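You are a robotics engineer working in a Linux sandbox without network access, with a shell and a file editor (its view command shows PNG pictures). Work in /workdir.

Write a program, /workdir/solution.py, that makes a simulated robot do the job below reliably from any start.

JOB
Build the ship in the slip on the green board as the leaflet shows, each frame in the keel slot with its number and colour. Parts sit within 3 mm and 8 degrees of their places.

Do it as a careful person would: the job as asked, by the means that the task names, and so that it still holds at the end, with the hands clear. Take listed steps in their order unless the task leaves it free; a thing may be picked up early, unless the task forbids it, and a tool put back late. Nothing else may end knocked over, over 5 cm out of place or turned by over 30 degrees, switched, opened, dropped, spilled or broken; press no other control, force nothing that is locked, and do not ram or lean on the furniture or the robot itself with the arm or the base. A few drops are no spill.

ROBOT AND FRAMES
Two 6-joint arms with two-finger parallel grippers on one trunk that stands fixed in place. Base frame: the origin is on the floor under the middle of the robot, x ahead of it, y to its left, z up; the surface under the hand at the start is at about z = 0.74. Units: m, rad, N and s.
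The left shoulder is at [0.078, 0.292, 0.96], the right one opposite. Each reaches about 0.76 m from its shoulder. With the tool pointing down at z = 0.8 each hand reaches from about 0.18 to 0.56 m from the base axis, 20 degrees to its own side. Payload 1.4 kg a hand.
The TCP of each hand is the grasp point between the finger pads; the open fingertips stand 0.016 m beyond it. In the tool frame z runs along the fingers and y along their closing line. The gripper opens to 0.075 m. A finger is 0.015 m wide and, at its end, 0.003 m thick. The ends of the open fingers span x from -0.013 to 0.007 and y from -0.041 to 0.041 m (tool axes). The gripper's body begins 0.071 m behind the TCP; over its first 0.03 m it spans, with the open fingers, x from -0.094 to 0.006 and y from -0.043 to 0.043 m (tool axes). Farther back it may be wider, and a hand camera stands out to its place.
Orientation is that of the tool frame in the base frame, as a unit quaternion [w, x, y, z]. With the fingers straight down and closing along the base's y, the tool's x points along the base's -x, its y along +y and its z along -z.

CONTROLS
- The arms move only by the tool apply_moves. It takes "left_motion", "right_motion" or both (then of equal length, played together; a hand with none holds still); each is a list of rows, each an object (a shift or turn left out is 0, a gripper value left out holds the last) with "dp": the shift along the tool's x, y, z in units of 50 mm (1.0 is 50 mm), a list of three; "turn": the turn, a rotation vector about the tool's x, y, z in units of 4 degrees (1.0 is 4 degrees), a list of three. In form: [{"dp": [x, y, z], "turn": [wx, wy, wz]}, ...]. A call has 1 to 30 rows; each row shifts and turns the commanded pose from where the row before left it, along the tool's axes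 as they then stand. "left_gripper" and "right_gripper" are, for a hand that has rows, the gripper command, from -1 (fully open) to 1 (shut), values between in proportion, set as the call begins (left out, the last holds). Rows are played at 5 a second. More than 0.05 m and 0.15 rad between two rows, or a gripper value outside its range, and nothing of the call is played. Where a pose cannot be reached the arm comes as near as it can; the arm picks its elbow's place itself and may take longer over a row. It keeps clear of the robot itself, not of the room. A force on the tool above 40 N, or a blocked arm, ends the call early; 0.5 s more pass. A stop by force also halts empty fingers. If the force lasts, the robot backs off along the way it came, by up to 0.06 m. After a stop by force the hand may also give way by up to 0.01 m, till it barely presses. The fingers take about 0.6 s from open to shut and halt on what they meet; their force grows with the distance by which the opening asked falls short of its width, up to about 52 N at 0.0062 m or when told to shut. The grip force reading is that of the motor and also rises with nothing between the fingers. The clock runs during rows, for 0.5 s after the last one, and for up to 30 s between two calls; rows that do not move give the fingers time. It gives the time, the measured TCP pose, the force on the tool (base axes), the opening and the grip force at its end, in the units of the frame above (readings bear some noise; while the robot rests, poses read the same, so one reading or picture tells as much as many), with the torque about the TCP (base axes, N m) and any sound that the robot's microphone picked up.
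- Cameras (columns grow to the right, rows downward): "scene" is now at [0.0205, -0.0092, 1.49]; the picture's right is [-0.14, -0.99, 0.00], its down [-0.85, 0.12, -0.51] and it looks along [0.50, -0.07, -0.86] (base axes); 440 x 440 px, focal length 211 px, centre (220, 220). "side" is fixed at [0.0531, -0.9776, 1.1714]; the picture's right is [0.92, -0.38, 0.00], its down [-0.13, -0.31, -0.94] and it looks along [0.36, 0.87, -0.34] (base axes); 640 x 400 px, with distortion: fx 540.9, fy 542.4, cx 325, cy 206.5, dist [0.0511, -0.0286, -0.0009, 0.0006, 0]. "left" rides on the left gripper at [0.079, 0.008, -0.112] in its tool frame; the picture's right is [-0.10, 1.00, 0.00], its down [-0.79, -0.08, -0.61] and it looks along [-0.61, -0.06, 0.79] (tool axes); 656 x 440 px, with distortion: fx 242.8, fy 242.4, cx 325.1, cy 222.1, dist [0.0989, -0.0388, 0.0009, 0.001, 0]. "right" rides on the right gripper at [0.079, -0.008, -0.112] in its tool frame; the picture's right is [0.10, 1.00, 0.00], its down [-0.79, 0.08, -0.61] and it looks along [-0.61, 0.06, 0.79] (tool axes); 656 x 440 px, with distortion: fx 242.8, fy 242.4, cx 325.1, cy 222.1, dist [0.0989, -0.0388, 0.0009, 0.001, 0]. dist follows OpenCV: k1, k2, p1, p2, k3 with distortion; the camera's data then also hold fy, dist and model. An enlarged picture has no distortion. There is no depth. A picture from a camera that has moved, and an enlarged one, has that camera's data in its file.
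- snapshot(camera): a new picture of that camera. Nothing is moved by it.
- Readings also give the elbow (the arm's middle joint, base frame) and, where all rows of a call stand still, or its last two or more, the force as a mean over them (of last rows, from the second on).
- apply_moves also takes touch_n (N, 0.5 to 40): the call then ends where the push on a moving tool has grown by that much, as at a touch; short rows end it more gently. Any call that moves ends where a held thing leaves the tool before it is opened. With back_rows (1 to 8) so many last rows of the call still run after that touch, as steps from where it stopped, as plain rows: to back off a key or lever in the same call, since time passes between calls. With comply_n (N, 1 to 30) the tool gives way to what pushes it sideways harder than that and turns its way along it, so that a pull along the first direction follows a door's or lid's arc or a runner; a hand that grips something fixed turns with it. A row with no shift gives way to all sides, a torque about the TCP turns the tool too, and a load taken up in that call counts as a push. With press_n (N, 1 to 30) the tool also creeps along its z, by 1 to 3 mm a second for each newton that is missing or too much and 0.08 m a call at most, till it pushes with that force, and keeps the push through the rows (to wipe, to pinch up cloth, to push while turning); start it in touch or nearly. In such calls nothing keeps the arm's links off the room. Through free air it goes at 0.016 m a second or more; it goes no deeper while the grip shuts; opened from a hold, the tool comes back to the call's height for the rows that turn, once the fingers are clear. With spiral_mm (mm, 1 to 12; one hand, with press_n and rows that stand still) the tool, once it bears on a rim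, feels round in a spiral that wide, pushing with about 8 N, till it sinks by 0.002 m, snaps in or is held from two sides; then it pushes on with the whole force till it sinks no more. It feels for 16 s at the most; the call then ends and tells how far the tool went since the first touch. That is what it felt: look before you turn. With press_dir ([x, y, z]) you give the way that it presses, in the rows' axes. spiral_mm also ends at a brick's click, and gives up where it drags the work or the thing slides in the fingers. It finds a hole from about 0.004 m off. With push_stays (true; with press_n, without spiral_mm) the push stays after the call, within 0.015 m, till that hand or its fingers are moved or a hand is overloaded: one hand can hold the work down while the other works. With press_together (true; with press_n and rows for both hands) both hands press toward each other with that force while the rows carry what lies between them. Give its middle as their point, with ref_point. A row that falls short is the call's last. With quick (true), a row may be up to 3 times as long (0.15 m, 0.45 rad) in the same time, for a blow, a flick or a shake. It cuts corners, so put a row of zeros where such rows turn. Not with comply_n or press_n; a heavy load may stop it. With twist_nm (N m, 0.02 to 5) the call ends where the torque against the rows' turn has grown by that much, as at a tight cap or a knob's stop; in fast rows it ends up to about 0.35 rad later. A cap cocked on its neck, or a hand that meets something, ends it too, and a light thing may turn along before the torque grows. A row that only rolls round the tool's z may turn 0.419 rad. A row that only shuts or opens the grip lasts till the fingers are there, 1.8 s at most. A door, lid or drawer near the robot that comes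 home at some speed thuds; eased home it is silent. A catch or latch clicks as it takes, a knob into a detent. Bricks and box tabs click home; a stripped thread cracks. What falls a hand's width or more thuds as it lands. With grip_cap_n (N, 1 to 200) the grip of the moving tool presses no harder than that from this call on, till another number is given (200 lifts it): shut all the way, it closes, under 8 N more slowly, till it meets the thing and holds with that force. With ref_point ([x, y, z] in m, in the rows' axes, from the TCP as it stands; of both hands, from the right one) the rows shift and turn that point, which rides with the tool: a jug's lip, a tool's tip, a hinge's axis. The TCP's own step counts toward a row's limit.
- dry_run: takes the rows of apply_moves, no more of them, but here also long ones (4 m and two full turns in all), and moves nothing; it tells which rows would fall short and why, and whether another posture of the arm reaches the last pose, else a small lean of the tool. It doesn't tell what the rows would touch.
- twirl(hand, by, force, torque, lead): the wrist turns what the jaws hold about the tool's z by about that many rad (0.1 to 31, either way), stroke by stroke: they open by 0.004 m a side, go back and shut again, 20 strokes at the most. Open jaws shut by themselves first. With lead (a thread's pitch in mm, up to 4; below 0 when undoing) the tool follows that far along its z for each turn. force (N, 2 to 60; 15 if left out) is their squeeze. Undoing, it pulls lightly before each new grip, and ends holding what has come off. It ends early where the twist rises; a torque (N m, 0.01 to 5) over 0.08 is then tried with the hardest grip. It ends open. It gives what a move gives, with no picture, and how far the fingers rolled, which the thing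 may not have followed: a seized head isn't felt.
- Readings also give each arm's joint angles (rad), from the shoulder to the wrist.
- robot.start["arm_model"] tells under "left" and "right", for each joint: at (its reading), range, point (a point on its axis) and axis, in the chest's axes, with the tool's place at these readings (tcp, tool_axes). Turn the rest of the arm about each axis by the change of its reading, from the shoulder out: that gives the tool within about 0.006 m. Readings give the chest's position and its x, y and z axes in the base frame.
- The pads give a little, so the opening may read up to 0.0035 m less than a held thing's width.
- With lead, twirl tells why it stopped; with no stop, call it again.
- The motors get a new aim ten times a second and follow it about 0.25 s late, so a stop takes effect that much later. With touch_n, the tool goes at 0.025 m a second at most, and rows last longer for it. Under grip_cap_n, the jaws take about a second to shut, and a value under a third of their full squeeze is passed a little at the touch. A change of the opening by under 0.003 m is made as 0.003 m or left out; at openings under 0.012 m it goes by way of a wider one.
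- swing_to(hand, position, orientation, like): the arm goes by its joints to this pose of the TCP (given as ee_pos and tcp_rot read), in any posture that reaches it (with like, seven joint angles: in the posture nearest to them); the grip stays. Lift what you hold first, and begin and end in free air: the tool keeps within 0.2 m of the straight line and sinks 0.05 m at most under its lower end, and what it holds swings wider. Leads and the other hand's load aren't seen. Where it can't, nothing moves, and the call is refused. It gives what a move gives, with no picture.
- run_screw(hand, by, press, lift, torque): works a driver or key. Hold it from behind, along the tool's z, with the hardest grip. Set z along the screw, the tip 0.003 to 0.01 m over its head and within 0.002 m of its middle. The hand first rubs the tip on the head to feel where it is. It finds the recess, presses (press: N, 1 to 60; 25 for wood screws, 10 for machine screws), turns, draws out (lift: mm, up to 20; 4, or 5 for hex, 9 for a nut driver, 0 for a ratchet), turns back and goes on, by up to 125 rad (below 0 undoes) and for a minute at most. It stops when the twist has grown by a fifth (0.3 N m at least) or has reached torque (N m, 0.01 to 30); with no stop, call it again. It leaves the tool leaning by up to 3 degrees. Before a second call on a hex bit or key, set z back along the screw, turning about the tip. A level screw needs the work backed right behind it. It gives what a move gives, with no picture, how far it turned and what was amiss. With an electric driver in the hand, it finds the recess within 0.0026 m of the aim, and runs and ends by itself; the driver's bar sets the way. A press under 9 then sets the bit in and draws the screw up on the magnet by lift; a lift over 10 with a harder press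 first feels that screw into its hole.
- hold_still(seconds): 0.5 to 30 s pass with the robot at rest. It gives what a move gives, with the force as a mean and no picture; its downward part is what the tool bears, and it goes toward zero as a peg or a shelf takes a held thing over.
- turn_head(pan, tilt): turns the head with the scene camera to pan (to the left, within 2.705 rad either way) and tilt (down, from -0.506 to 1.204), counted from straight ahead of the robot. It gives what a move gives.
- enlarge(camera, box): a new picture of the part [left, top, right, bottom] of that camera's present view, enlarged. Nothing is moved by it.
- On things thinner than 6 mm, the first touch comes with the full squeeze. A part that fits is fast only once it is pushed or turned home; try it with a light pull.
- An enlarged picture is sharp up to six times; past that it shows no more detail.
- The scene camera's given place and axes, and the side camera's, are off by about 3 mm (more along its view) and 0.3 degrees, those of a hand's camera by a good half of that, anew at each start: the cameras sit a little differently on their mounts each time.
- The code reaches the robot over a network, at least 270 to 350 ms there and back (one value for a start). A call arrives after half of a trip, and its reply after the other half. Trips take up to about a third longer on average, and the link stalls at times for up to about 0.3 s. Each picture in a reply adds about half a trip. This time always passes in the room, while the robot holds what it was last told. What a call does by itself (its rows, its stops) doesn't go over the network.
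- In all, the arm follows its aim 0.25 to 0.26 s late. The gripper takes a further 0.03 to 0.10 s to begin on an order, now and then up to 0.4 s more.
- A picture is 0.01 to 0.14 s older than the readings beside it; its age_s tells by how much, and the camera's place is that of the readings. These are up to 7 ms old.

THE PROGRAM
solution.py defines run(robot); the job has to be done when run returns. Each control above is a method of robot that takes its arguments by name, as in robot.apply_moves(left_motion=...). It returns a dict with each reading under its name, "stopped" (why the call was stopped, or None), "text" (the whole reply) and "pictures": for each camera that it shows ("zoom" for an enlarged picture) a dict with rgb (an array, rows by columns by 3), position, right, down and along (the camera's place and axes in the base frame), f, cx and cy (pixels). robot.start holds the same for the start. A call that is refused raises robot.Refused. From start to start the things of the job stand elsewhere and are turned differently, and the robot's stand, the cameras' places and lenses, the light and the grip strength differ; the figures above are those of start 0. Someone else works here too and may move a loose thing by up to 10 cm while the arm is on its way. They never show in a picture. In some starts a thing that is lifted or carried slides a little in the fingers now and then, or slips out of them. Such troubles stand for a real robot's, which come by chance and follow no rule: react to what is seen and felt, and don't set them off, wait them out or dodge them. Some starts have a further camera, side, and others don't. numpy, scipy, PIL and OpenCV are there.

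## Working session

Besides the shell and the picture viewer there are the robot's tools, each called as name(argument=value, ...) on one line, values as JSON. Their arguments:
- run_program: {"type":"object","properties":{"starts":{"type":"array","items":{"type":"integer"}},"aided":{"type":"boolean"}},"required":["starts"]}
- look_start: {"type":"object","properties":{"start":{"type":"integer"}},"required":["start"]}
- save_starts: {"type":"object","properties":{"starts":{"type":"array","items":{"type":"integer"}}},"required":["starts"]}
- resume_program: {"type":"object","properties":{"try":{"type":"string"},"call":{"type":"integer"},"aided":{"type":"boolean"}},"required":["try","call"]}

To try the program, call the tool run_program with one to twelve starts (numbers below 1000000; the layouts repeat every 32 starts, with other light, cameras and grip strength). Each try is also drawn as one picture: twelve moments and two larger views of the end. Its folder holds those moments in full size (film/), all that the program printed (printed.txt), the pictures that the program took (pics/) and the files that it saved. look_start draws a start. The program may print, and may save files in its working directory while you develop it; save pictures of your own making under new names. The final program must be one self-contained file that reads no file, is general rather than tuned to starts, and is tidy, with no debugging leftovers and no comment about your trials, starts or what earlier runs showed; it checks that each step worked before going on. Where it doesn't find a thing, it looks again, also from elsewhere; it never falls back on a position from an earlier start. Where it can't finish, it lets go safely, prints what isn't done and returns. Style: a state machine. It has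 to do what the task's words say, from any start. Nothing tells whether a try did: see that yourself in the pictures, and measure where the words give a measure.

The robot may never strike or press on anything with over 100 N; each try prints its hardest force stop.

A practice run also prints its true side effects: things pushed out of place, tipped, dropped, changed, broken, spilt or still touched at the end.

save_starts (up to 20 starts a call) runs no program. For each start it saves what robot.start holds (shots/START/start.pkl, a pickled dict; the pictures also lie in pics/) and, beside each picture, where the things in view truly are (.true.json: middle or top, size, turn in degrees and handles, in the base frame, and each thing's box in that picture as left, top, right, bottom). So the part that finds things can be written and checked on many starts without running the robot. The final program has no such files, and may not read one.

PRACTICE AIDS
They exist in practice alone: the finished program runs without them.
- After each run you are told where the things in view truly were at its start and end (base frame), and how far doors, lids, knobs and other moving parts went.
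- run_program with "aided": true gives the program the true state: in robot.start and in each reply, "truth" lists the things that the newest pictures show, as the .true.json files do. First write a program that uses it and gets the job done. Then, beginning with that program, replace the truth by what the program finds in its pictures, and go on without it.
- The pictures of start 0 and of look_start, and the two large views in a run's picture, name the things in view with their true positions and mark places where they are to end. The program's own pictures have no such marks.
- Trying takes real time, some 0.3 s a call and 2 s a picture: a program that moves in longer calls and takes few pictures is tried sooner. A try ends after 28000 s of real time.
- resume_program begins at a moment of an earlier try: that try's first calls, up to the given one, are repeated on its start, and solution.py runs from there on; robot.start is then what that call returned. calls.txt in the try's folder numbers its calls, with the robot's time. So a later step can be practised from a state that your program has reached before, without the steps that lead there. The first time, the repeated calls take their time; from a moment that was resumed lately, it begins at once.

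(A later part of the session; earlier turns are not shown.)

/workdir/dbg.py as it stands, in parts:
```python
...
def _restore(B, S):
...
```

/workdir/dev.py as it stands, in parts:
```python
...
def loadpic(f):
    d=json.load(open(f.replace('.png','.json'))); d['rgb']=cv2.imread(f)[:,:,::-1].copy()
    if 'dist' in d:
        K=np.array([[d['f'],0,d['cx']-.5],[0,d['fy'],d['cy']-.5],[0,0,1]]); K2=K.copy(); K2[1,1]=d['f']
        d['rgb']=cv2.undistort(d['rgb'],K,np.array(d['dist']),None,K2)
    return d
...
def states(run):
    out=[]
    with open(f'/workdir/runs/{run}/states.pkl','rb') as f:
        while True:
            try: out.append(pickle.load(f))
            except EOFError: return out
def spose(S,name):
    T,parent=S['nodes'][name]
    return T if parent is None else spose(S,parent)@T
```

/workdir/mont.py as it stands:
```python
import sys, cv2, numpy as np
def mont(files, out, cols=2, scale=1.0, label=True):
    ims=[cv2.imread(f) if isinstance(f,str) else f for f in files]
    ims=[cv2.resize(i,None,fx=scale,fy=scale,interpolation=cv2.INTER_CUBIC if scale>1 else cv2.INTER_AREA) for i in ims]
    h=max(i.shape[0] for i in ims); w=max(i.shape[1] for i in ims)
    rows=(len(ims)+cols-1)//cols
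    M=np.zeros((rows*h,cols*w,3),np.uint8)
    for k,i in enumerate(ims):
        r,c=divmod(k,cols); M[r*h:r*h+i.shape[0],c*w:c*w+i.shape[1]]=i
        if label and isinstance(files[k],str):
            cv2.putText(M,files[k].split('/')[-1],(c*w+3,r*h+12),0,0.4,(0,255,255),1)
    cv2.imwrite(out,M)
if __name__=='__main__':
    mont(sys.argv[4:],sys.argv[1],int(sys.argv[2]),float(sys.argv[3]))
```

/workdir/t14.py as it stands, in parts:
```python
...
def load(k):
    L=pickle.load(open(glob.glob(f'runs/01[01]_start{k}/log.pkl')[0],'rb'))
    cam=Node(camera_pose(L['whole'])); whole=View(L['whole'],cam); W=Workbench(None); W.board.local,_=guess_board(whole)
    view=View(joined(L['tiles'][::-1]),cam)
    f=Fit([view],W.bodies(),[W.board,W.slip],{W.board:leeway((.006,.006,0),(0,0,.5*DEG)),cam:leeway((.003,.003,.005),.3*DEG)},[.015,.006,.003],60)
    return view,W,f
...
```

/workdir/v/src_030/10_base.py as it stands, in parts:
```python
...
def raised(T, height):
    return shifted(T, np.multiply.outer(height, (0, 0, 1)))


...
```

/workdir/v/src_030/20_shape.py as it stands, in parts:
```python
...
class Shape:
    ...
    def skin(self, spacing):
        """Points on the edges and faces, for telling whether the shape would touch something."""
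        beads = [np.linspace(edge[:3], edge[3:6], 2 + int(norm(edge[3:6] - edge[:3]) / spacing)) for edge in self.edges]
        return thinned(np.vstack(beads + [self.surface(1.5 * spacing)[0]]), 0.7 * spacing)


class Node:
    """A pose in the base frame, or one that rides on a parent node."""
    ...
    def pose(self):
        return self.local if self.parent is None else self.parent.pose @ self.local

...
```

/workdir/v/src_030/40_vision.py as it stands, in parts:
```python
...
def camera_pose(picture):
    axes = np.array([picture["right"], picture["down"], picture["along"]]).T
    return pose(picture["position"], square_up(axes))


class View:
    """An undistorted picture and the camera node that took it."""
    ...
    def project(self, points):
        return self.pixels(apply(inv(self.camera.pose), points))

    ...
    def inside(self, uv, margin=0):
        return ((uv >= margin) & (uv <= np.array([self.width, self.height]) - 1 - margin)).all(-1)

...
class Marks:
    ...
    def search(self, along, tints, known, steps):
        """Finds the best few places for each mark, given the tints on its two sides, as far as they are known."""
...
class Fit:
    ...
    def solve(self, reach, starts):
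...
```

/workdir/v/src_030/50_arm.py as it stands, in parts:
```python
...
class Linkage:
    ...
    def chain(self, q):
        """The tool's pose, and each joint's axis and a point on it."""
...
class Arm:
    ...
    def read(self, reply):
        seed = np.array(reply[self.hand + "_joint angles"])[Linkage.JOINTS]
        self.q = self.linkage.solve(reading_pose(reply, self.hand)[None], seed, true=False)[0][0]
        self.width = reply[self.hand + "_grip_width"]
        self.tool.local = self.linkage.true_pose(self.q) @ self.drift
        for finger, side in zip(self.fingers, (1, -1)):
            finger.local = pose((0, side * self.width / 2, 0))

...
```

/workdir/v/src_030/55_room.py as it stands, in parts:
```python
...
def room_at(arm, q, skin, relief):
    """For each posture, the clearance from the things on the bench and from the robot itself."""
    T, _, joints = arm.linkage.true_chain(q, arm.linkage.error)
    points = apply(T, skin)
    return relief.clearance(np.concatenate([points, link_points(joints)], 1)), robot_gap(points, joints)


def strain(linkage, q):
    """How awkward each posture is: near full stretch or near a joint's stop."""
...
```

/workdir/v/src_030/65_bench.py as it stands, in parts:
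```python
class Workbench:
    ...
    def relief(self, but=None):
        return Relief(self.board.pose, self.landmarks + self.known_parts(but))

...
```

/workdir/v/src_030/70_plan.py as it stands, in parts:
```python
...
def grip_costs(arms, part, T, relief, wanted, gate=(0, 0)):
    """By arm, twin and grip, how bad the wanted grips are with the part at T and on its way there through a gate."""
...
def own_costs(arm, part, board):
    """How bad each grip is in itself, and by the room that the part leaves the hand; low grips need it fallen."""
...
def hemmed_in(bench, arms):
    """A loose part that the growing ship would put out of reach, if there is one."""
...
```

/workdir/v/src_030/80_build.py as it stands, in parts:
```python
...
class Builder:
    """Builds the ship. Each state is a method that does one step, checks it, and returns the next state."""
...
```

```bash
cd /workdir && awk '/plan fore deck/{p=1} /plan deckhouse/{p=0} p' runs/030_start10/log.txt | grep gate | awk '{k=$1 $2 $3; if (k!=last) print; last=k}' | cut -c7-200 | head -40
```

```text
gate 12.5 f173 [-2.5  1.1 12.5][-2.6  0.8 20.5] r[3.8 0.  0.1] aim [-0.9 -0.5 -0.9 -0.5] d [ 0.3 -0.2 -0.2] F [0.8 0.7 0.1] w 13.0
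gate 12.5 f174 [-0.7 -0.  12.1][-0.5 -0.3 20.3] r[ 3.9 -0.1 -0.1] aim [-0.9 -0.5 -0.9 -0.5] d [-0.  -0.3  0.3] F [1.4 1.1 0. ] w 13.0
gate 3.5 f175 [-0.8 -0.4  9.1][ 3.  -0.5 13.1] r[ 1.9 -1.1 -1.8] aim [-0.9 -0.5 -0.9 -0.5] d [-1.8 -1.  -2.9] F [2.2 1.7 2.4] w 12.9
gate 3.5 f176 [ 2.9 -0.6  9.2][ 2.  -0.7 14.8] r[ 2.7 -0.2  0.4] aim [-0.6 -0.3 -2.1 -0.3] d [-2.  -0.1 -4.2] F [2.2 1.3 3.8] w 12.9
gate 3.5 f177 [-1.8 -0.3  8.9][-0.8 -0.3 10.9] r[ 0.9 -2.9 -0.5] aim [-1.8 -0.2 -2.5 -0.1] d [-1.5 -0.7 -2. ] F [1.5 1.8 3.1] w 12.9
gate 3.5 f178 [ 0.4 -0.8  9. ][ 0.  -0.9 14.1] r[2.5 0.  0.2] aim [-0.8 -0.1 -1.7 -0.1] d [-0.4 -0.1 -3.9] F [1.6 1.4 3.1] w 12.9
gate 3.5 f179 [ 0.5 -0.9  9. ][ 0.1 -1.  13. ] r[ 1.9 -0.7  0.2] aim [-0.8 -0.1 -1.7 -0.1] d [-2.  -0.9 -3.1] F [1.  0.7 2.7] w 13.0
gate 3.5 f180 [ 0.3 -0.4  9.1][-0.1 -0.5 15.8] r[ 3.2 -0.9  0.2] aim [-0.9  0.1 -1.3  0.2] d [-0.6 -0.  -4.2] F [1.2 0.7 2.4] w 13.0
gate 3.5 f181 [ 0.3 -0.4  9. ][-0.4 -0.6 15.3] r[ 3.  -0.7  0.3] aim [-0.9  0.1 -1.3  0.2] d [-1.8 -0.7 -4.4] F [-6.3 -1.9  0.9] w 13.0
gate 3.5 f182 [ 1.1 -0.9  9.1][ 0.2 -1.1 16.4] r[ 3.5 -1.4  0.3] aim [-0.4 -0.1 -0.5  0. ] d [-1.9  0.4 -4.9] F [0.7 0.1 2.4] w 13.0
gate 3.5 f183 [-0.6  0.   9. ][-0.2 -0.3 17.4] r[ 4.  -1.4 -0.3] aim [-1.5  0.5 -1.2  0.6] d [-1.6  0.5 -5.6] F [3.2 2.3 2.3] w 13.0
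gate 3.5 f184 [-0.7 -0.1  9.1][-1.  -0.3 17.4] r[ 4.  -1.2  0.1] aim [-1.5  0.5 -1.2  0.6] d [-2.  -0.3 -5.3] F [-1.8 -0.1  1.8] w 13.0
gate 3.5 f185 [-0.9  0.7  9.1][-0.4  0.3 18. ] r[ 4.3 -0.8 -0.3] aim [-0.7  0.6 -0.4  0.8] d [-0.6 -0.5 -5.3] F [0.  0.1 2.2] w 13.0
gate 3.5 f186 [-0.7  0.5  9.2][-0.8  0.2 17.7] r[ 4.1 -0.6 -0. ] aim [-0.7  0.6 -0.4  0.8] d [-0.5 -1.2 -5.7] F [0.7 0.9 2.9] w 13.0
gate 3.5 f187 [-1.2  1.5  9.2][-1.1  1.2 17.3] r[ 3.9 -0.7 -0.1] aim [-1.   1.4 -0.7  1.5] d [-0.9 -0.  -5.3] F [1.1 0.7 3.3] w 13.0
gate 3.5 f188 [-1.9  0.2  9.1][-1.5 -0.1 17.4] r[ 3.9 -0.7 -0.2] aim [-1.3  0.2 -1.1  0.4] d [ 0.2  0.4 -5.2] F [2.1 1.6 2.4] w 13.0
gate 3.5 f189 [-0.4 -2.1  8.5][-1.  -2.4 16.5] r[ 3.8 -0.2  0.3] aim [-1.2 -1.  -1.2 -0.8] d [ 0.   0.3 -4.4] F [1.1 0.5 3.7] w 13.0
gate 3.5 f190 [ 1.5 -0.   9. ][ 1.8 -0.2 16.1] r[ 3.4  1.4 -0.1] aim [-1.3  1.5 -1.1  1.5] d [-0.5  1.1 -5.1] F [0.1 1.3 3. ] w 13.0
gate 3.5 f191 [-1.2 -0.3  9. ][-1.4 -0.5 14.8] r[ 2.8 -2.9  0. ] aim [-1.7  0.5 -1.7  0.6] d [-1.5  0.2 -3.6] F [1.3 0.3 1.7] w 13.0
gate 3.5 f192 [-0.7  1.3  9.2][-1.1  1.1 16.1] r[ 3.3 -0.7  0.2] aim [-0.5  0.6 -0.4  0.8] d [-0.7 -0.1 -4.7] F [1.8 0.5 2.8] w 13.0
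gate 3.5 f193 [ 1.5 -1.2  9.2][ 1.3 -1.6 17.8] r[ 4.1 -0.4  0.1] aim [ 0.3 -0.6  0.5 -0.5] d [-0.7  0.3 -5.5] F [0.9 1.3 2.7] w 13.0
gate 3.5 f194 [ 0.4 -0.8  9.1][ 0.5 -1.1 17.7] r[ 4.1 -0.3 -0. ] aim [-0.6 -0.4 -0.4 -0.1] d [-0.8  0.6 -5.7] F [5.7 2.5 3.8] w 13.0
gate 3.5 f195 [ 1.6 -1.1  9.1][ 1.6 -1.4 17.6] r[ 4.1 -0.2 -0. ] aim [-0.5 -0.1 -0.3  0.2] d [-1.1  0.7 -5.1] F [1.6 1.2 2.4] w 13.0
gate 3.5 f196 [ 0.3 -1.8  8.9][ 0.8 -2.  15.2] r[ 3.   0.1 -0.3] aim [-1.2 -0.2 -1.1  0.1] d [-0.8  1.  -4.3] F [1.4 1.2 3.3] w 13.0
gate 3.5 f197 [ 0. -0.  4.][-0.7 -0.4 14. ] r[ 4.8 -0.5  0.3] aim [-2.  -0.5 -2.1 -0.2] d [-1.2 -0.5 -1.3] F [-0.3 -0.3  1.3] w 13.0
gate 1.5 f198 [ 0.1 -0.2  0.9][-0.2 -0.2  4.6] r[1.8 0.2 0.2] aim [-2.  -0.5 -2.1 -0.2] d [-0.4 -1.8 -0.6] F [-0.5  0.3 -0.7] w 13.0
gate -2 f199 [-0.  -0.2 -0.2][-0.2 -0.2  0.7] r[ 0.4 -0.2  0.1] aim [-2.  -0.5 -2.1 -0.2] d [-2.7 -0.2 -1.7] F [1.3 0.  2.4] w 13.0
```

```bash
cd /workdir && head -20 runs/030_start2/log.txt | cut -c1-200; grep -n "near cask" runs/030_start2/log.txt | grep -v "^.*f[0-9][0-9][0-9]" | cut -c1-220 | head -30; python3 - <<'EOF'
from dev import *
S=states('030_start2')
for s in S[:4]:
    print(s['state'],s['calls'],[(n,round(float(s['parts'][n]['merit']),2),np.round(spose(s,n)[:3,3],3),np.round(spose(s,n)[:3,2],2)) for n in ('far cask','near cask')])
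print(spose(S[3],'board')[:3,3])
EOF
```

```text
[0 t=0 real=0 cpu=2] prepare 
[4 t=8 real=6 cpu=2] survey 
   missing ['near cask 0.90']
[14 t=8 real=58 cpu=15] choose 
   plan far cask right cost 20.4 spot [ 0.   0.  16.5] lean 35 to board/slip [-175. -115.    0.]
[14 t=8 real=65 cpu=17] calibrate far cask
   f001 v1 tool[-1.1 -0.6  2.9][-0.2 -0.4 -0.1] st 0.77/674 | cam 0.67/78 [ 0.5 -0.5 -0.7][-0. -0. -0.]
   f002 v1 tool[ 0.1 -0.8  2.1][ 0.5 -0.2 -0.3] st 0.80/580 | cam 0.71/84 [ 0.1  0.3 -0.9][-0. -0. -0.]
   f003 v1 tool[-0.8 -1.9  2.4][ 0.3 -0.1 -0.1] st 0.86/766 | cam 0.71/77 [-0.   0.  -0.1][-0. -0. -0.]
[20 t=44 real=95 cpu=19] choose far cask
   plan far cask right cost 19.9 spot [ 0.   0.  16.5] lean 35 to board/slip [-175. -115.    0.]
[20 t=44 real=102 cpu=20] approach far cask
   f004 v2 tool[ 0.2  2.2 -0.4][-0.3  0.  -0.2] st 0.86/516 | far cask 0.93/196 [ 0.4  0.4 -0. ][ 0.1 -0.  -0. ]
[23 t=49 real=110 cpu=21] grasp far cask
   f005 v1 tool[-0.8 -0.   0.1][ 0.  -0.1 -0.1] st 0.86/181 | far cask 0.88/192 [0.  0.1 0. ][ 0.1 -0.  -0. ]
   f006 v1 tool[ 1.1  0.  -0.4][ 0.1 -0.3 -0. ] st 0.84/126 | far cask 0.91/152 [ 0.3  0.3 -0.3][ 0.1 -0.2  0. ]
   f007 v1 tool[ 0.2  0.  -0.2][ 0.1 -0.1  0. ] st 0.85/126 | far cask 0.91/152 [ 0.3  0.3 -0.4][ 0.1 -0.2 -0. ]
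[29 t=66 real=126 cpu=22] carry far cask
   f008 v2 tool[-0.1 -1.6 -0.2][ 0.   0.  -0.2] st 0.64/701 | cam 0.43/11 [0.3 0.3 0. ][0.  0.  0.1] | far cask 0.76/153 [-0.   0.1 -0.1][-0.   0.2 -0. ]
   f009 v1 tool[-0.  -0.   0.2][-0.  -0.1 -0.1] st 0.63/309 | cam 0.48/12 [-0.1  0.   0. ][ 0.  0. -0.] | far cask 0.75/152 [-0.   0.2 -0.1][-0.2  0.4 -0. ]
3:   missing ['near cask 0.90']
450:   missing ['near cask 1.00']
634:[546 t=1200 real=1991 cpu=198] comb near cask
637:[549 t=1205 real=1998 cpu=200] choose near cask
638:[549 t=1205 real=1998 cpu=200] comb near cask
640:[549 t=1205 real=1998 cpu=200] choose near cask
641:[549 t=1205 real=1998 cpu=200] comb near cask
644:[553 t=1219 real=2012 cpu=202] choose near cask
645:[553 t=1219 real=2012 cpu=202] comb near cask
648:[557 t=1231 real=2024 cpu=204] choose near cask
649:[557 t=1231 real=2024 cpu=204] comb near cask
652:[560 t=1240 real=2034 cpu=207] choose near cask
653:[560 t=1240 real=2034 cpu=207] comb near cask
656:[563 t=1246 real=2043 cpu=209] choose near cask
657:[563 t=1246 real=2043 cpu=209] comb near cask
660:[566 t=1253 real=2054 cpu=212] choose near cask
661:[566 t=1253 real=2054 cpu=212] comb near cask
664:[570 t=1264 real=2064 cpu=213] choose near cask
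665:[570 t=1264 real=2064 cpu=213] comb near cask
668:[574 t=1274 real=2074 cpu=215] choose near cask
669:[574 t=1274 real=2074 cpu=215] comb near cask
672:[577 t=1283 real=2085 cpu=217] choose near cask
673:[577 t=1283 real=2085 cpu=217] comb near cask
676:[580 t=1292 real=2095 cpu=219] choose near cask
677:   EXC Trouble('no grip brings the near cask to its place')
678:[580 t=1292 real=2095 cpu=220] recover near cask
679:[582 t=1299 real=2099 cpu=220] choose near cask
680:   EXC Trouble('no grip brings the near cask to its place')
681:[582 t=1299 real=2100 cpu=220] recover near cask
682:[584 t=1304 real=2104 cpu=220] choose near cask
prepare 0 [('far cask', 0.0, array([0., 0., 0.]), array([0., 0., 1.])), ('near cask', 0.0, array([0., 0., 0.]), array([0., 0., 1.]))]
survey 4 [('far cask', 0.0, array([0., 0., 0.]), array([0., 0., 1.])), ('near cask', 0.0, array([0., 0., 0.]), array([0., 0., 1.]))]
choose 14 [('far cask', 1.23, array([ 0.63, -0.15,  0.74]), array([0., 0., 1.])), ('near cask', 0.9, array([ 0.67, -0.09,  0.75]), array([-0.91, -0.42,  0.  ]))]
calibrate 14 [('far cask', 1.23, array([ 0.63, -0.15,  0.74]), array([0., 0., 1.])), ('near cask', 0.9, array([ 0.67, -0.09,  0.75]), array([-0.91, -0.42,  0.  ]))]
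[ 0.52 -0.09  0.74]
```

```bash
cd /workdir && cat > t49.py <<'EOF'
# rebuild a Builder from a run's state, offline
from dev import *
import re
src=open('dbg.py').read()
for fn in ('_nodes','_restore'):
    exec(re.search(rf'def {fn}\(.*?(?=\n\S)',src,re.S)[0])
class R: pass
def builder(run,S):
    r=R(); r.start=pickle.load(open(f'runs/{run}/start.pkl','rb')); B=Builder(r); _restore(B,S); return B
if __name__=='__main__':
    S=[s for s in states('030_start2') if s['state']=='choose']
    B=builder('030_start2',S[2]); bench,arms=B.bench,B.arms
    part=bench.parts[15]; print(part.name,part.pose,part.rest)
    own=own_costs(arms[0],part,bench.board.pose); print(own)
    c=own+grip_costs(arms,part,part.pose,bench.relief(but=part),own<np.inf); print(c.min())
    print(hemmed_in(bench,arms))
EOF
python3 t49.py; grep -i cask shots/2/pics/000_scene.true.json | head; python3 -c "
import json
d=json.load(open('/workdir/shots/2/pics/000_scene.true.json'))
d=d['things'] if isinstance(d,dict) else d
for t in d: print(t['name'],t['centre'],t.get('tilt'),t.get('size'))"; ls runs/030_start2/film | head; sed -n 634,676p runs/030_start2/log.txt | grep merit
```

```text
near cask [[ 0.42  0.   -0.91  0.67]
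 [-0.91  0.   -0.42 -0.09]
 [-0.    1.    0.    0.75]
 [ 0.    0.    0.    1.  ]] 1
[ 7.26  5.56  4.11  2.9   1.94  1.22  0.75  0.52  0.54  0.8   1.31  2.06  3.06  4.3   5.79  6.25 13.    6.25 13.    6.25 13.    6.25 13.    6.25 13.    6.25 13.    6.25 13.    6.25 13.    6.25 13.
  6.25 13.    6.25 13.    6.25 13.    6.25 13.    6.25 13.    6.25 13.    6.25 13.    6.25 13.    6.25 13.    9.25 16.    9.25 16.    9.25 16.    9.25 16.    9.25 16.    9.25 16.    9.25 16.    9.25
 16.    9.25 16.    9.25 16.    9.25 16.    9.25 16.    9.25 16.    9.25 16.    9.25 16.    9.25 16.    9.25 16.    9.25 16.  ]
inf
None
{"time_s": 0.0, "things": [{"name": "plywood keel", "centre": [0.38, -0.096, 0.783], "size": [0.352, 0.005, 0.076], "yaw": -90.0, "tilt": 0, "foot_top_z": [0.745, 0.821], "box": [195, 225, 269, 238]}, {"name": "number one frame", "centre": [0.42, 0.269, 0.773], "size": [0.005, 0.058, 0.056], "yaw": -90.0, "tilt": 0, "foot_top_z": [0.745, 0.801], "box": [154, 224, 159, 237]}, {"name": "number two frame", "centre": [0.56, 0.223, 0.773], "size": [0.005, 0.071, 0.056], "yaw": -90.0, "tilt": 0, "foot_top_z": [0.745, 0.801], "box": [166, 200, 170, 214]}, {"name": "number three frame", "centre": [0.42, 0.177, 0.773], "size": [0.005, 0.08, 0.056], "yaw": -90.0, "tilt": 0, "foot_top_z": [0.745, 0.801], "box": [174, 221, 178, 238]}, {"name": "number four frame", "centre": [0.56, 0.315, 0.773], "size": [0.005, 0.086, 0.056], "yaw": -90.0, "tilt": 0, "foot_top_z": [0.745, 0.801], "box": [148, 200, 154, 217]}, {"name": "number five frame", "centre": [0.42, 0.315, 0.773], "size": [0.005, 0.09, 0.056], "yaw": -90.0, "tilt": 0, "foot_top_z": [0.745, 0.801], "box": [144, 222, 151, 241]}, {"name": "number six frame", "centre": [0.56, 0.177, 0.773], "size": [0.005, 0.083, 0.056], "yaw":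 -90.0, "tilt": 0, "foot_top_z": [0.745, 0.801], "box": [175, 198, 179, 215]}, {"name": "number seven frame", "centre": [0.42, 0.223, 0.773], "size": [0.005, 0.075, 0.056], "yaw": -90.0, "tilt": 0, "foot_top_z": [0.745, 0.801], "box": [164, 222, 169, 238]}, {"name": "number eight frame", "centre": [0.56, 0.269, 0.773], "size": [0.005, 0.064, 0.056], "yaw": -90.0, "tilt": 0, "foot_top_z": [0.745, 0.801], "box": [157, 201, 162, 215]}, {"name": "number nine frame", "centre": [0.56, 0.131, 0.773], "size": [0.005, 0.046, 0.056], "yaw": -90.0, "tilt": 0, "foot_top_z": [0.745, 0.801]}, {"name": "aft deck", "centre": [0.612, -0.388, 0.755], "size": [0.156, 0.078, 0.02], "yaw": -88.0, "tilt": 0, "foot_top_z": [0.745, 0.765], "box": [262, 192, 287, 200]}, {"name": "fore deck", "centre": [0.422, -0.369, 0.755], "size": [0.15, 0.078, 0.02], "yaw": -16.0, "tilt": 0, "foot_top_z": [0.745, 0.765], "box": [273, 212, 289, 237]}, {"name": "white deckhouse", "centre": [0.429, -0.138, 0.759], "size": [0.05, 0.034, 0.029], "yaw": -124.0, "tilt": 0, "foot_top_z": [0.745, 0.774], "box": [233, 219, 244, 230]}, {"name": "cargo grating", "centre": [0.429, -0.266, 0.755], "size": [0.03, 0.03, 0.021], "yaw": -62.0, "tilt": 0, "foot_top_z": [0.745, 0.766], "box": [258, 219, 267, 226]}, {"name": "brass capstan", "centre": [0.398, -0.501, 0.756], "size": [0.017, 0.017, 0.022], "yaw": -179.0, "tilt": 0, "foot_top_z": [0.745, 0.767]}, {"name": "water cask", "centre": [0.631, -0.152, 0.755], "size": [0.015, 0.015, 0.02], "yaw": 68.0, "tilt": 0, "foot_top_z": [0.745, 0.765]}]}
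plywood keel [0.38, -0.096, 0.783] 0 [0.352, 0.005, 0.076]
number one frame [0.42, 0.269, 0.773] 0 [0.005, 0.058, 0.056]
number two frame [0.56, 0.223, 0.773] 0 [0.005, 0.071, 0.056]
number three frame [0.42, 0.177, 0.773] 0 [0.005, 0.08, 0.056]
number four frame [0.56, 0.315, 0.773] 0 [0.005, 0.086, 0.056]
number five frame [0.42, 0.315, 0.773] 0 [0.005, 0.09, 0.056]
number six frame [0.56, 0.177, 0.773] 0 [0.005, 0.083, 0.056]
number seven frame [0.42, 0.223, 0.773] 0 [0.005, 0.075, 0.056]
number eight frame [0.56, 0.269, 0.773] 0 [0.005, 0.064, 0.056]
number nine frame [0.56, 0.131, 0.773] 0 [0.005, 0.046, 0.056]
aft deck [0.612, -0.388, 0.755] 0 [0.156, 0.078, 0.02]
fore deck [0.422, -0.369, 0.755] 0 [0.15, 0.078, 0.02]
white deckhouse [0.429, -0.138, 0.759] 0 [0.05, 0.034, 0.029]
cargo grating [0.429, -0.266, 0.755] 0 [0.03, 0.03, 0.021]
brass capstan [0.398, -0.501, 0.756] 0 [0.017, 0.017, 0.022]
water cask [0.631, -0.152, 0.755] 0 [0.015, 0.015, 0.02]
00_0s.png
01_56s.png
02_111s.png
03_159s.png
04_225s.png
05_309s.png
06_476s.png
07_658s.png
08_817s.png
09_956s.png
   merit 1.00 [666.4 -96.5 745.6] tilt 90
   merit 1.00 [666.4 -96.5 745.6] tilt 90
   merit 1.00 [666.4 -96.5 745.6] tilt 90
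   merit 1.00 [666.4 -96.5 745.6] tilt 90
   merit 1.00 [666.4 -96.5 745.6] tilt 90
   merit 1.00 [666.4 -96.5 745.6] tilt 90
   merit 1.00 [666.4 -96.5 745.6] tilt 90
   merit 1.00 [666.4 -96.5 745.6] tilt 90
   merit 1.00 [666.4 -96.5 745.6] tilt 90
   merit 1.00 [666.4 -96.5 745.6] tilt 90
   merit 1.00 [666.4 -96.5 745.6] tilt 90
```

```bash
cd /workdir && ls runs/030_start2/pics | wc -l; ls runs/030_start2/pics | head -12; sed -n 634,640p runs/030_start2/log.txt | cut -c1-150; python3 - <<'EOF'
from t49 import *
S=states('030_start2')[2]
fs=sorted(glob.glob('runs/030_start2/pics/*.png'))
out=[]
for f in fs[:16]:
    d=loadpic(f)
    v=View(d,Node(camera_pose(d)))
    uv=v.project(np.array([[.666,-.0965,.746]]))[0]
    if v.inside(uv[None],5)[0]:
        print(f,uv,d['f'])
        if d['f']>600:
            im=d['rgb'][:,:,::-1].copy(); cv2.circle(im,tuple(np.rint(uv).astype(int).tolist()),25,(0,0,255),1); out.append(im)
cv2.imwrite('v/a.png',cv2.resize(np.hstack(out),None,fx=1.5,fy=1.5))
EOF
```

```text
610
000_left.json
000_left.png
000_right.json
000_right.png
000_scene.json
000_scene.png
000_side.json
000_side.png
007_zoom.json
007_zoom.png
010_zoom.json
010_zoom.png
[546 t=1200 real=1991 cpu=198] comb near cask
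   f234 v2 tool[-1.6 -1.7 -1.9][ 0.4 -0.2 -0.1] st 0.67/1151 | cam 0.75/69 [ 0.7 -0.1  0. ][0.  0.  0.1] | aft deck 0.55/18 [-0.2  0.1 -0.1][-0.  -0.7
   merit 1.00 [666.4 -96.5 745.6] tilt 90
[549 t=1205 real=1998 cpu=200] choose near cask
[549 t=1205 real=1998 cpu=200] comb near cask
   merit 1.00 [666.4 -96.5 745.6] tilt 90
[549 t=1205 real=1998 cpu=200] choose near cask
runs/030_start2/pics/000_left.png [111.15 306.98] 242.8
runs/030_start2/pics/000_right.png [318.12 286.56] 242.8
runs/030_start2/pics/000_scene.png [224.33 191.09] 164.0
runs/030_start2/pics/000_side.png [374.39 211.67] 491.1
runs/030_start2/pics/007_zoom.png [235.85 187.19] 164.0
runs/030_start2/pics/010_zoom.png [225.75 186.48] 164.0
runs/030_start2/pics/013_zoom.png [182.4  285.34] 902.1
runs/030_start2/pics/019_zoom.png [345.58 279.  ] 232.3
runs/030_start2/pics/021_zoom.png [224.73 281.71] 232.3
runs/030_start2/pics/024_zoom.png [392.18 233.63] 232.3
runs/030_start2/pics/027_zoom.png [517.34 264.68] 821.0Traceback (most recent call last):
  File "<stdin>", line 13, in <module>
    return _nx.concatenate(arrs, 1, dtype=dtype, casting=casting)
           ~~~~~~~~~~~~~~~^^^^^^^^^^^^^^^^^^^^^^^^^^^^^^^^^^^^^^^
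ValueError: all the input array dimensions except for the concatenation axis must match exactly, but along dimension 0, the array at index 0 has size 440 and the array at index 1 has size 444
```

View /workdir/v/a.png

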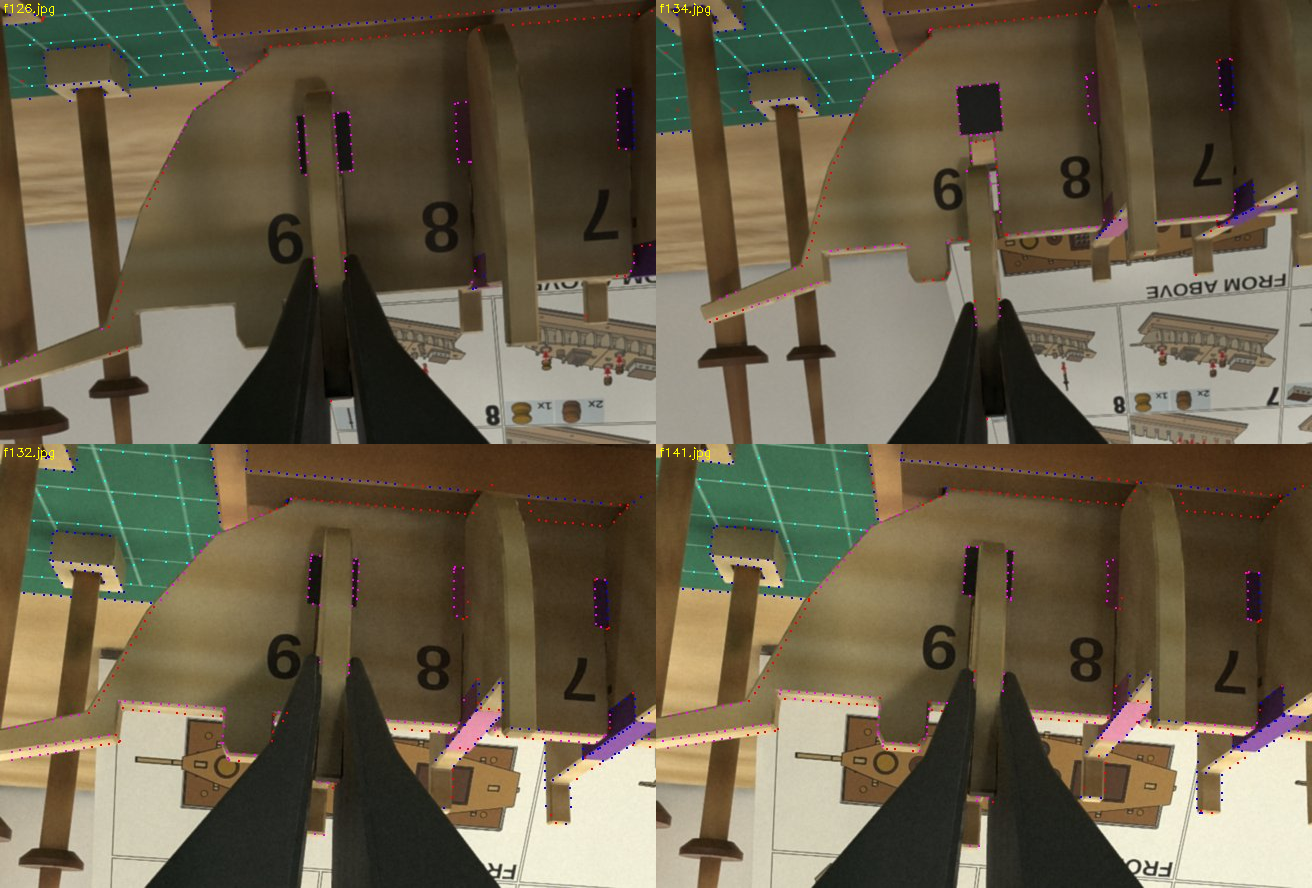

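```bash
cd /workdir && python3 - <<'EOF'
from t49 import *
out=[]
for n in ('013','027','024'):
    d=loadpic(f'runs/030_start2/pics/{n}_zoom.png')
    v=View(d,Node(camera_pose(d)))
    uv=v.project(np.array([[.666,-.0965,.746]]))[0]
    im=d['rgb'][:,:,::-1].copy(); cv2.circle(im,tuple(np.rint(uv).astype(int).tolist()),25,(0,0,255),1); cv2.imwrite(f'v/x{n}.png',im)
EOF
python3 mont.py v/a.png 2 1 v/x013.png v/x027.png v/x024.png runs/030_start2/f234.jpg
```

```text
(no output)
```

View /workdir/v/a.png

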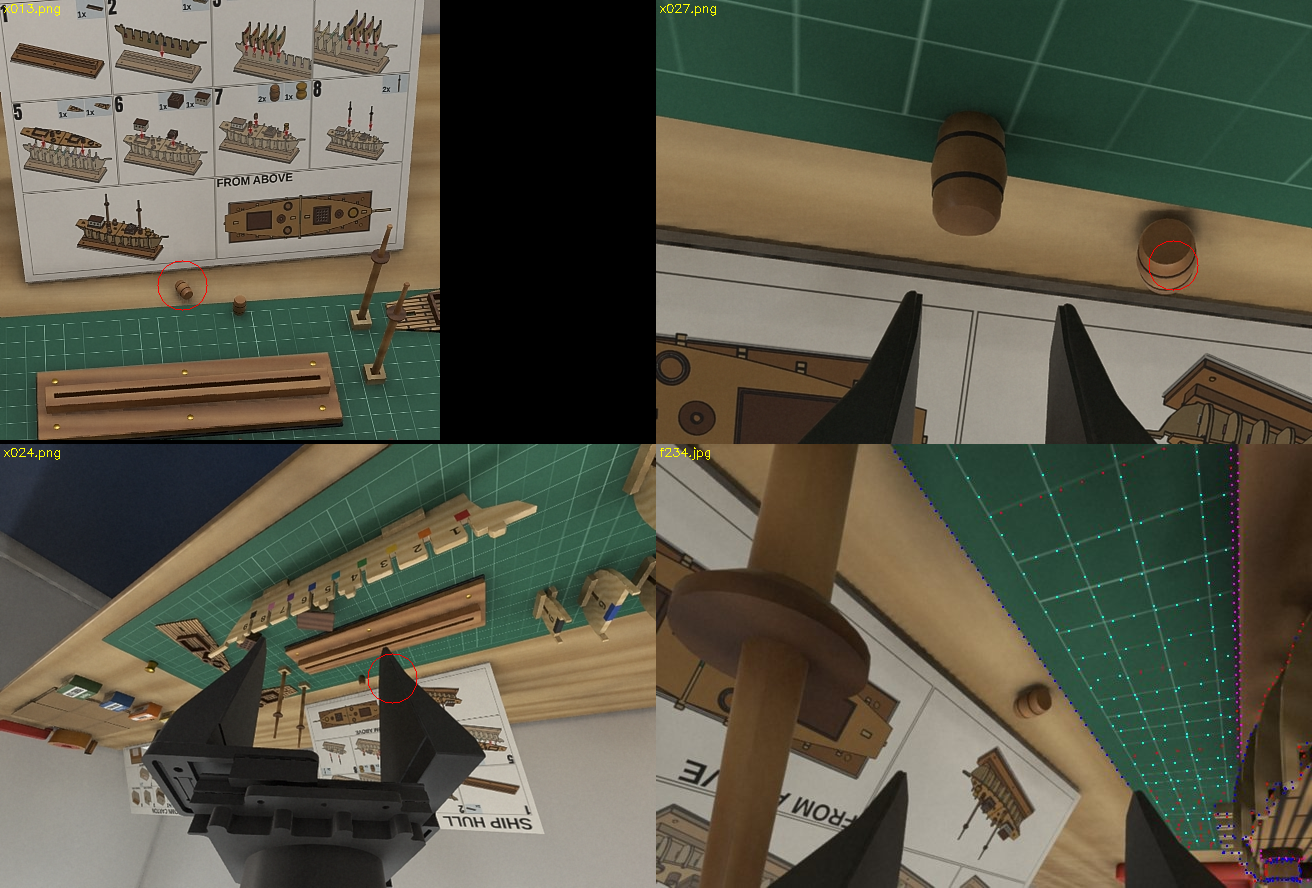

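```bash
cd /workdir && cat > t50.py <<'EOF'
from t49 import *
S=[s for s in states('030_start2') if s['state']=='choose']
for k in (0,2):
    B=builder('030_start2',S[k]); bench,arms=B.bench,B.arms
    part=bench.parts[15]; own=own_costs(arms[0],part,bench.board.pose); relief=bench.relief(but=part)
    low=np.flatnonzero(part.grip_rests==1)
    # twins that point down
    for arm in arms[1:]:
        for i in low[::2]:
            T=part.pose@part.grips[:,i]; up=np.argmax(np.abs(T[:,2,1])<0.01)
            for j in np.flatnonzero((np.abs(T[:,2,1])<0.01)&(T[:,2,2]<-.3)):
                q,ok=arm.linkage.solve(T[j][None]); jt=arm.linkage.chain(q)[2]
                q2,ok2=arm.linkage.solve(raised(T[j],0.04)[None],q)
                room,gap=room_at(arm,q,arm.skin(0.024),relief)
                if norm(jt[0,3]-jt[0,1])<.53 and T[j,0,2]>.2: print(k,arm.hand,i,j,'z',T[j,:3,2],ok,q[0],'stretch %.3f'%norm(jt[0,3]-jt[0,1]),strain(arm.linkage,q),room,gap)
EOF
python3 t50.py
```

```text
0 right 15 0 z [ 0.48  0.22 -0.85] [False] [0.25 1.09 1.35 0.14 1.44 2.06] stretch 0.439 [inf] [-1] [241.35]
0 right 17 0 z [ 0.4   0.18 -0.9 ] [False] [0.26 1.12 1.22 0.34 1.47 2.06] stretch 0.456 [inf] [-1] [232.89]
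0 right 41 0 z [ 0.23  0.11 -0.97] [False] [ 0.33  1.62  0.4   1.11  1.54 -0.1 ] stretch 0.515 [inf] [-1] [142.46]
0 right 43 0 z [ 0.45  0.21 -0.87] [False] [ 0.32  1.55  0.4   0.88  1.51 -0.1 ] stretch 0.515 [inf] [-1] [182.89]
0 right 45 0 z [ 0.55  0.25 -0.8 ] [ True] [ 0.31  1.32  0.69  0.49  1.5  -0.1 ] stretch 0.503 [2.1] [1] [226.31]
0 right 47 0 z [ 0.62  0.29 -0.73] [ True] [ 0.31  1.19  1.    0.2   1.48 -0.09] stretch 0.479 [0.42] [-1] [239.32]
0 right 49 0 z [ 0.67  0.31 -0.67] [ True] [ 0.3   1.14  1.17 -0.    1.47 -0.09] stretch 0.461 [0.] [-1] [246.24]
0 right 51 0 z [ 0.48  0.22 -0.85] [False] [0.25 1.09 1.36 0.13 1.44 2.06] stretch 0.437 [inf] [-1] [241.6]
0 right 53 0 z [ 0.4   0.18 -0.9 ] [False] [0.26 1.11 1.23 0.33 1.47 2.06] stretch 0.454 [inf] [-1] [233.17]
0 right 77 0 z [ 0.23  0.11 -0.97] [False] [ 0.33  1.62  0.4   1.11  1.54 -0.1 ] stretch 0.515 [inf] [-1] [141.72]
0 right 79 0 z [ 0.45  0.21 -0.87] [False] [ 0.32  1.53  0.4   0.87  1.51 -0.1 ] stretch 0.515 [inf] [-1] [184.63]
0 right 81 0 z [ 0.55  0.25 -0.8 ] [ True] [ 0.31  1.3   0.72  0.48  1.5  -0.1 ] stretch 0.501 [1.91] [1] [227.14]
0 right 83 0 z [ 0.62  0.29 -0.73] [ True] [ 0.31  1.18  1.02  0.19  1.48 -0.09] stretch 0.477 [0.34] [-1] [239.73]
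0 right 85 0 z [ 0.67  0.31 -0.67] [ True] [ 0.3   1.13  1.19 -0.01  1.47 -0.09] stretch 0.459 [0.] [-1] [246.5]
2 right 15 0 z [ 0.48  0.22 -0.85] [False] [0.26 1.12 1.3  0.19 1.47 2.06] stretch 0.446 [inf] [-1] [240.13]
2 right 17 0 z [ 0.4   0.18 -0.9 ] [False] [0.27 1.15 1.16 0.39 1.5  2.06] stretch 0.463 [inf] [-1] [231.55]
2 right 41 0 z [ 0.23  0.11 -0.97] [False] [ 0.33  1.62  0.4   1.11  1.55 -0.12] stretch 0.515 [inf] [-1] [145.48]
2 right 43 0 z [ 0.45  0.21 -0.87] [False] [ 0.32  1.57  0.4   0.9   1.52 -0.12] stretch 0.515 [inf] [-1] [181.98]
2 right 45 0 z [ 0.55  0.25 -0.8 ] [ True] [ 0.32  1.39  0.54  0.59  1.51 -0.12] stretch 0.510 [inf] [1] [222.89]
2 right 47 0 z [ 0.62  0.29 -0.73] [ True] [ 0.31  1.23  0.92  0.26  1.49 -0.11] stretch 0.486 [0.77] [-1] [237.73]
2 right 49 0 z [ 0.67  0.31 -0.67] [ True] [ 0.31  1.16  1.11  0.05  1.48 -0.11] stretch 0.468 [0.07] [-1] [245.06]
2 right 51 0 z [ 0.48  0.22 -0.85] [False] [0.26 1.11 1.31 0.18 1.47 2.06] stretch 0.444 [inf] [-1] [240.39]
2 right 53 0 z [ 0.4   0.18 -0.9 ] [False] [0.27 1.14 1.17 0.38 1.5  2.06] stretch 0.461 [inf] [-1] [231.84]
2 right 77 0 z [ 0.23  0.11 -0.97] [False] [ 0.33  1.62  0.4   1.12  1.55 -0.12] stretch 0.515 [inf] [-1] [144.7]
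2 right 79 0 z [ 0.45  0.21 -0.87] [False] [ 0.32  1.57  0.4   0.9   1.52 -0.12] stretch 0.515 [inf] [-1] [181.98]
2 right 81 0 z [ 0.55  0.25 -0.8 ] [ True] [ 0.31  1.36  0.59  0.56  1.51 -0.12] stretch 0.508 [inf] [1] [224.09]
2 right 83 0 z [ 0.62  0.29 -0.73] [ True] [ 0.31  1.22  0.95  0.25  1.49 -0.11] stretch 0.484 [0.66] [-1] [238.18]
2 right 85 0 z [ 0.67  0.31 -0.67] [ True] [ 0.31  1.15  1.13  0.04  1.48 -0.11] stretch 0.466 [0.04] [-1] [245.35]
```

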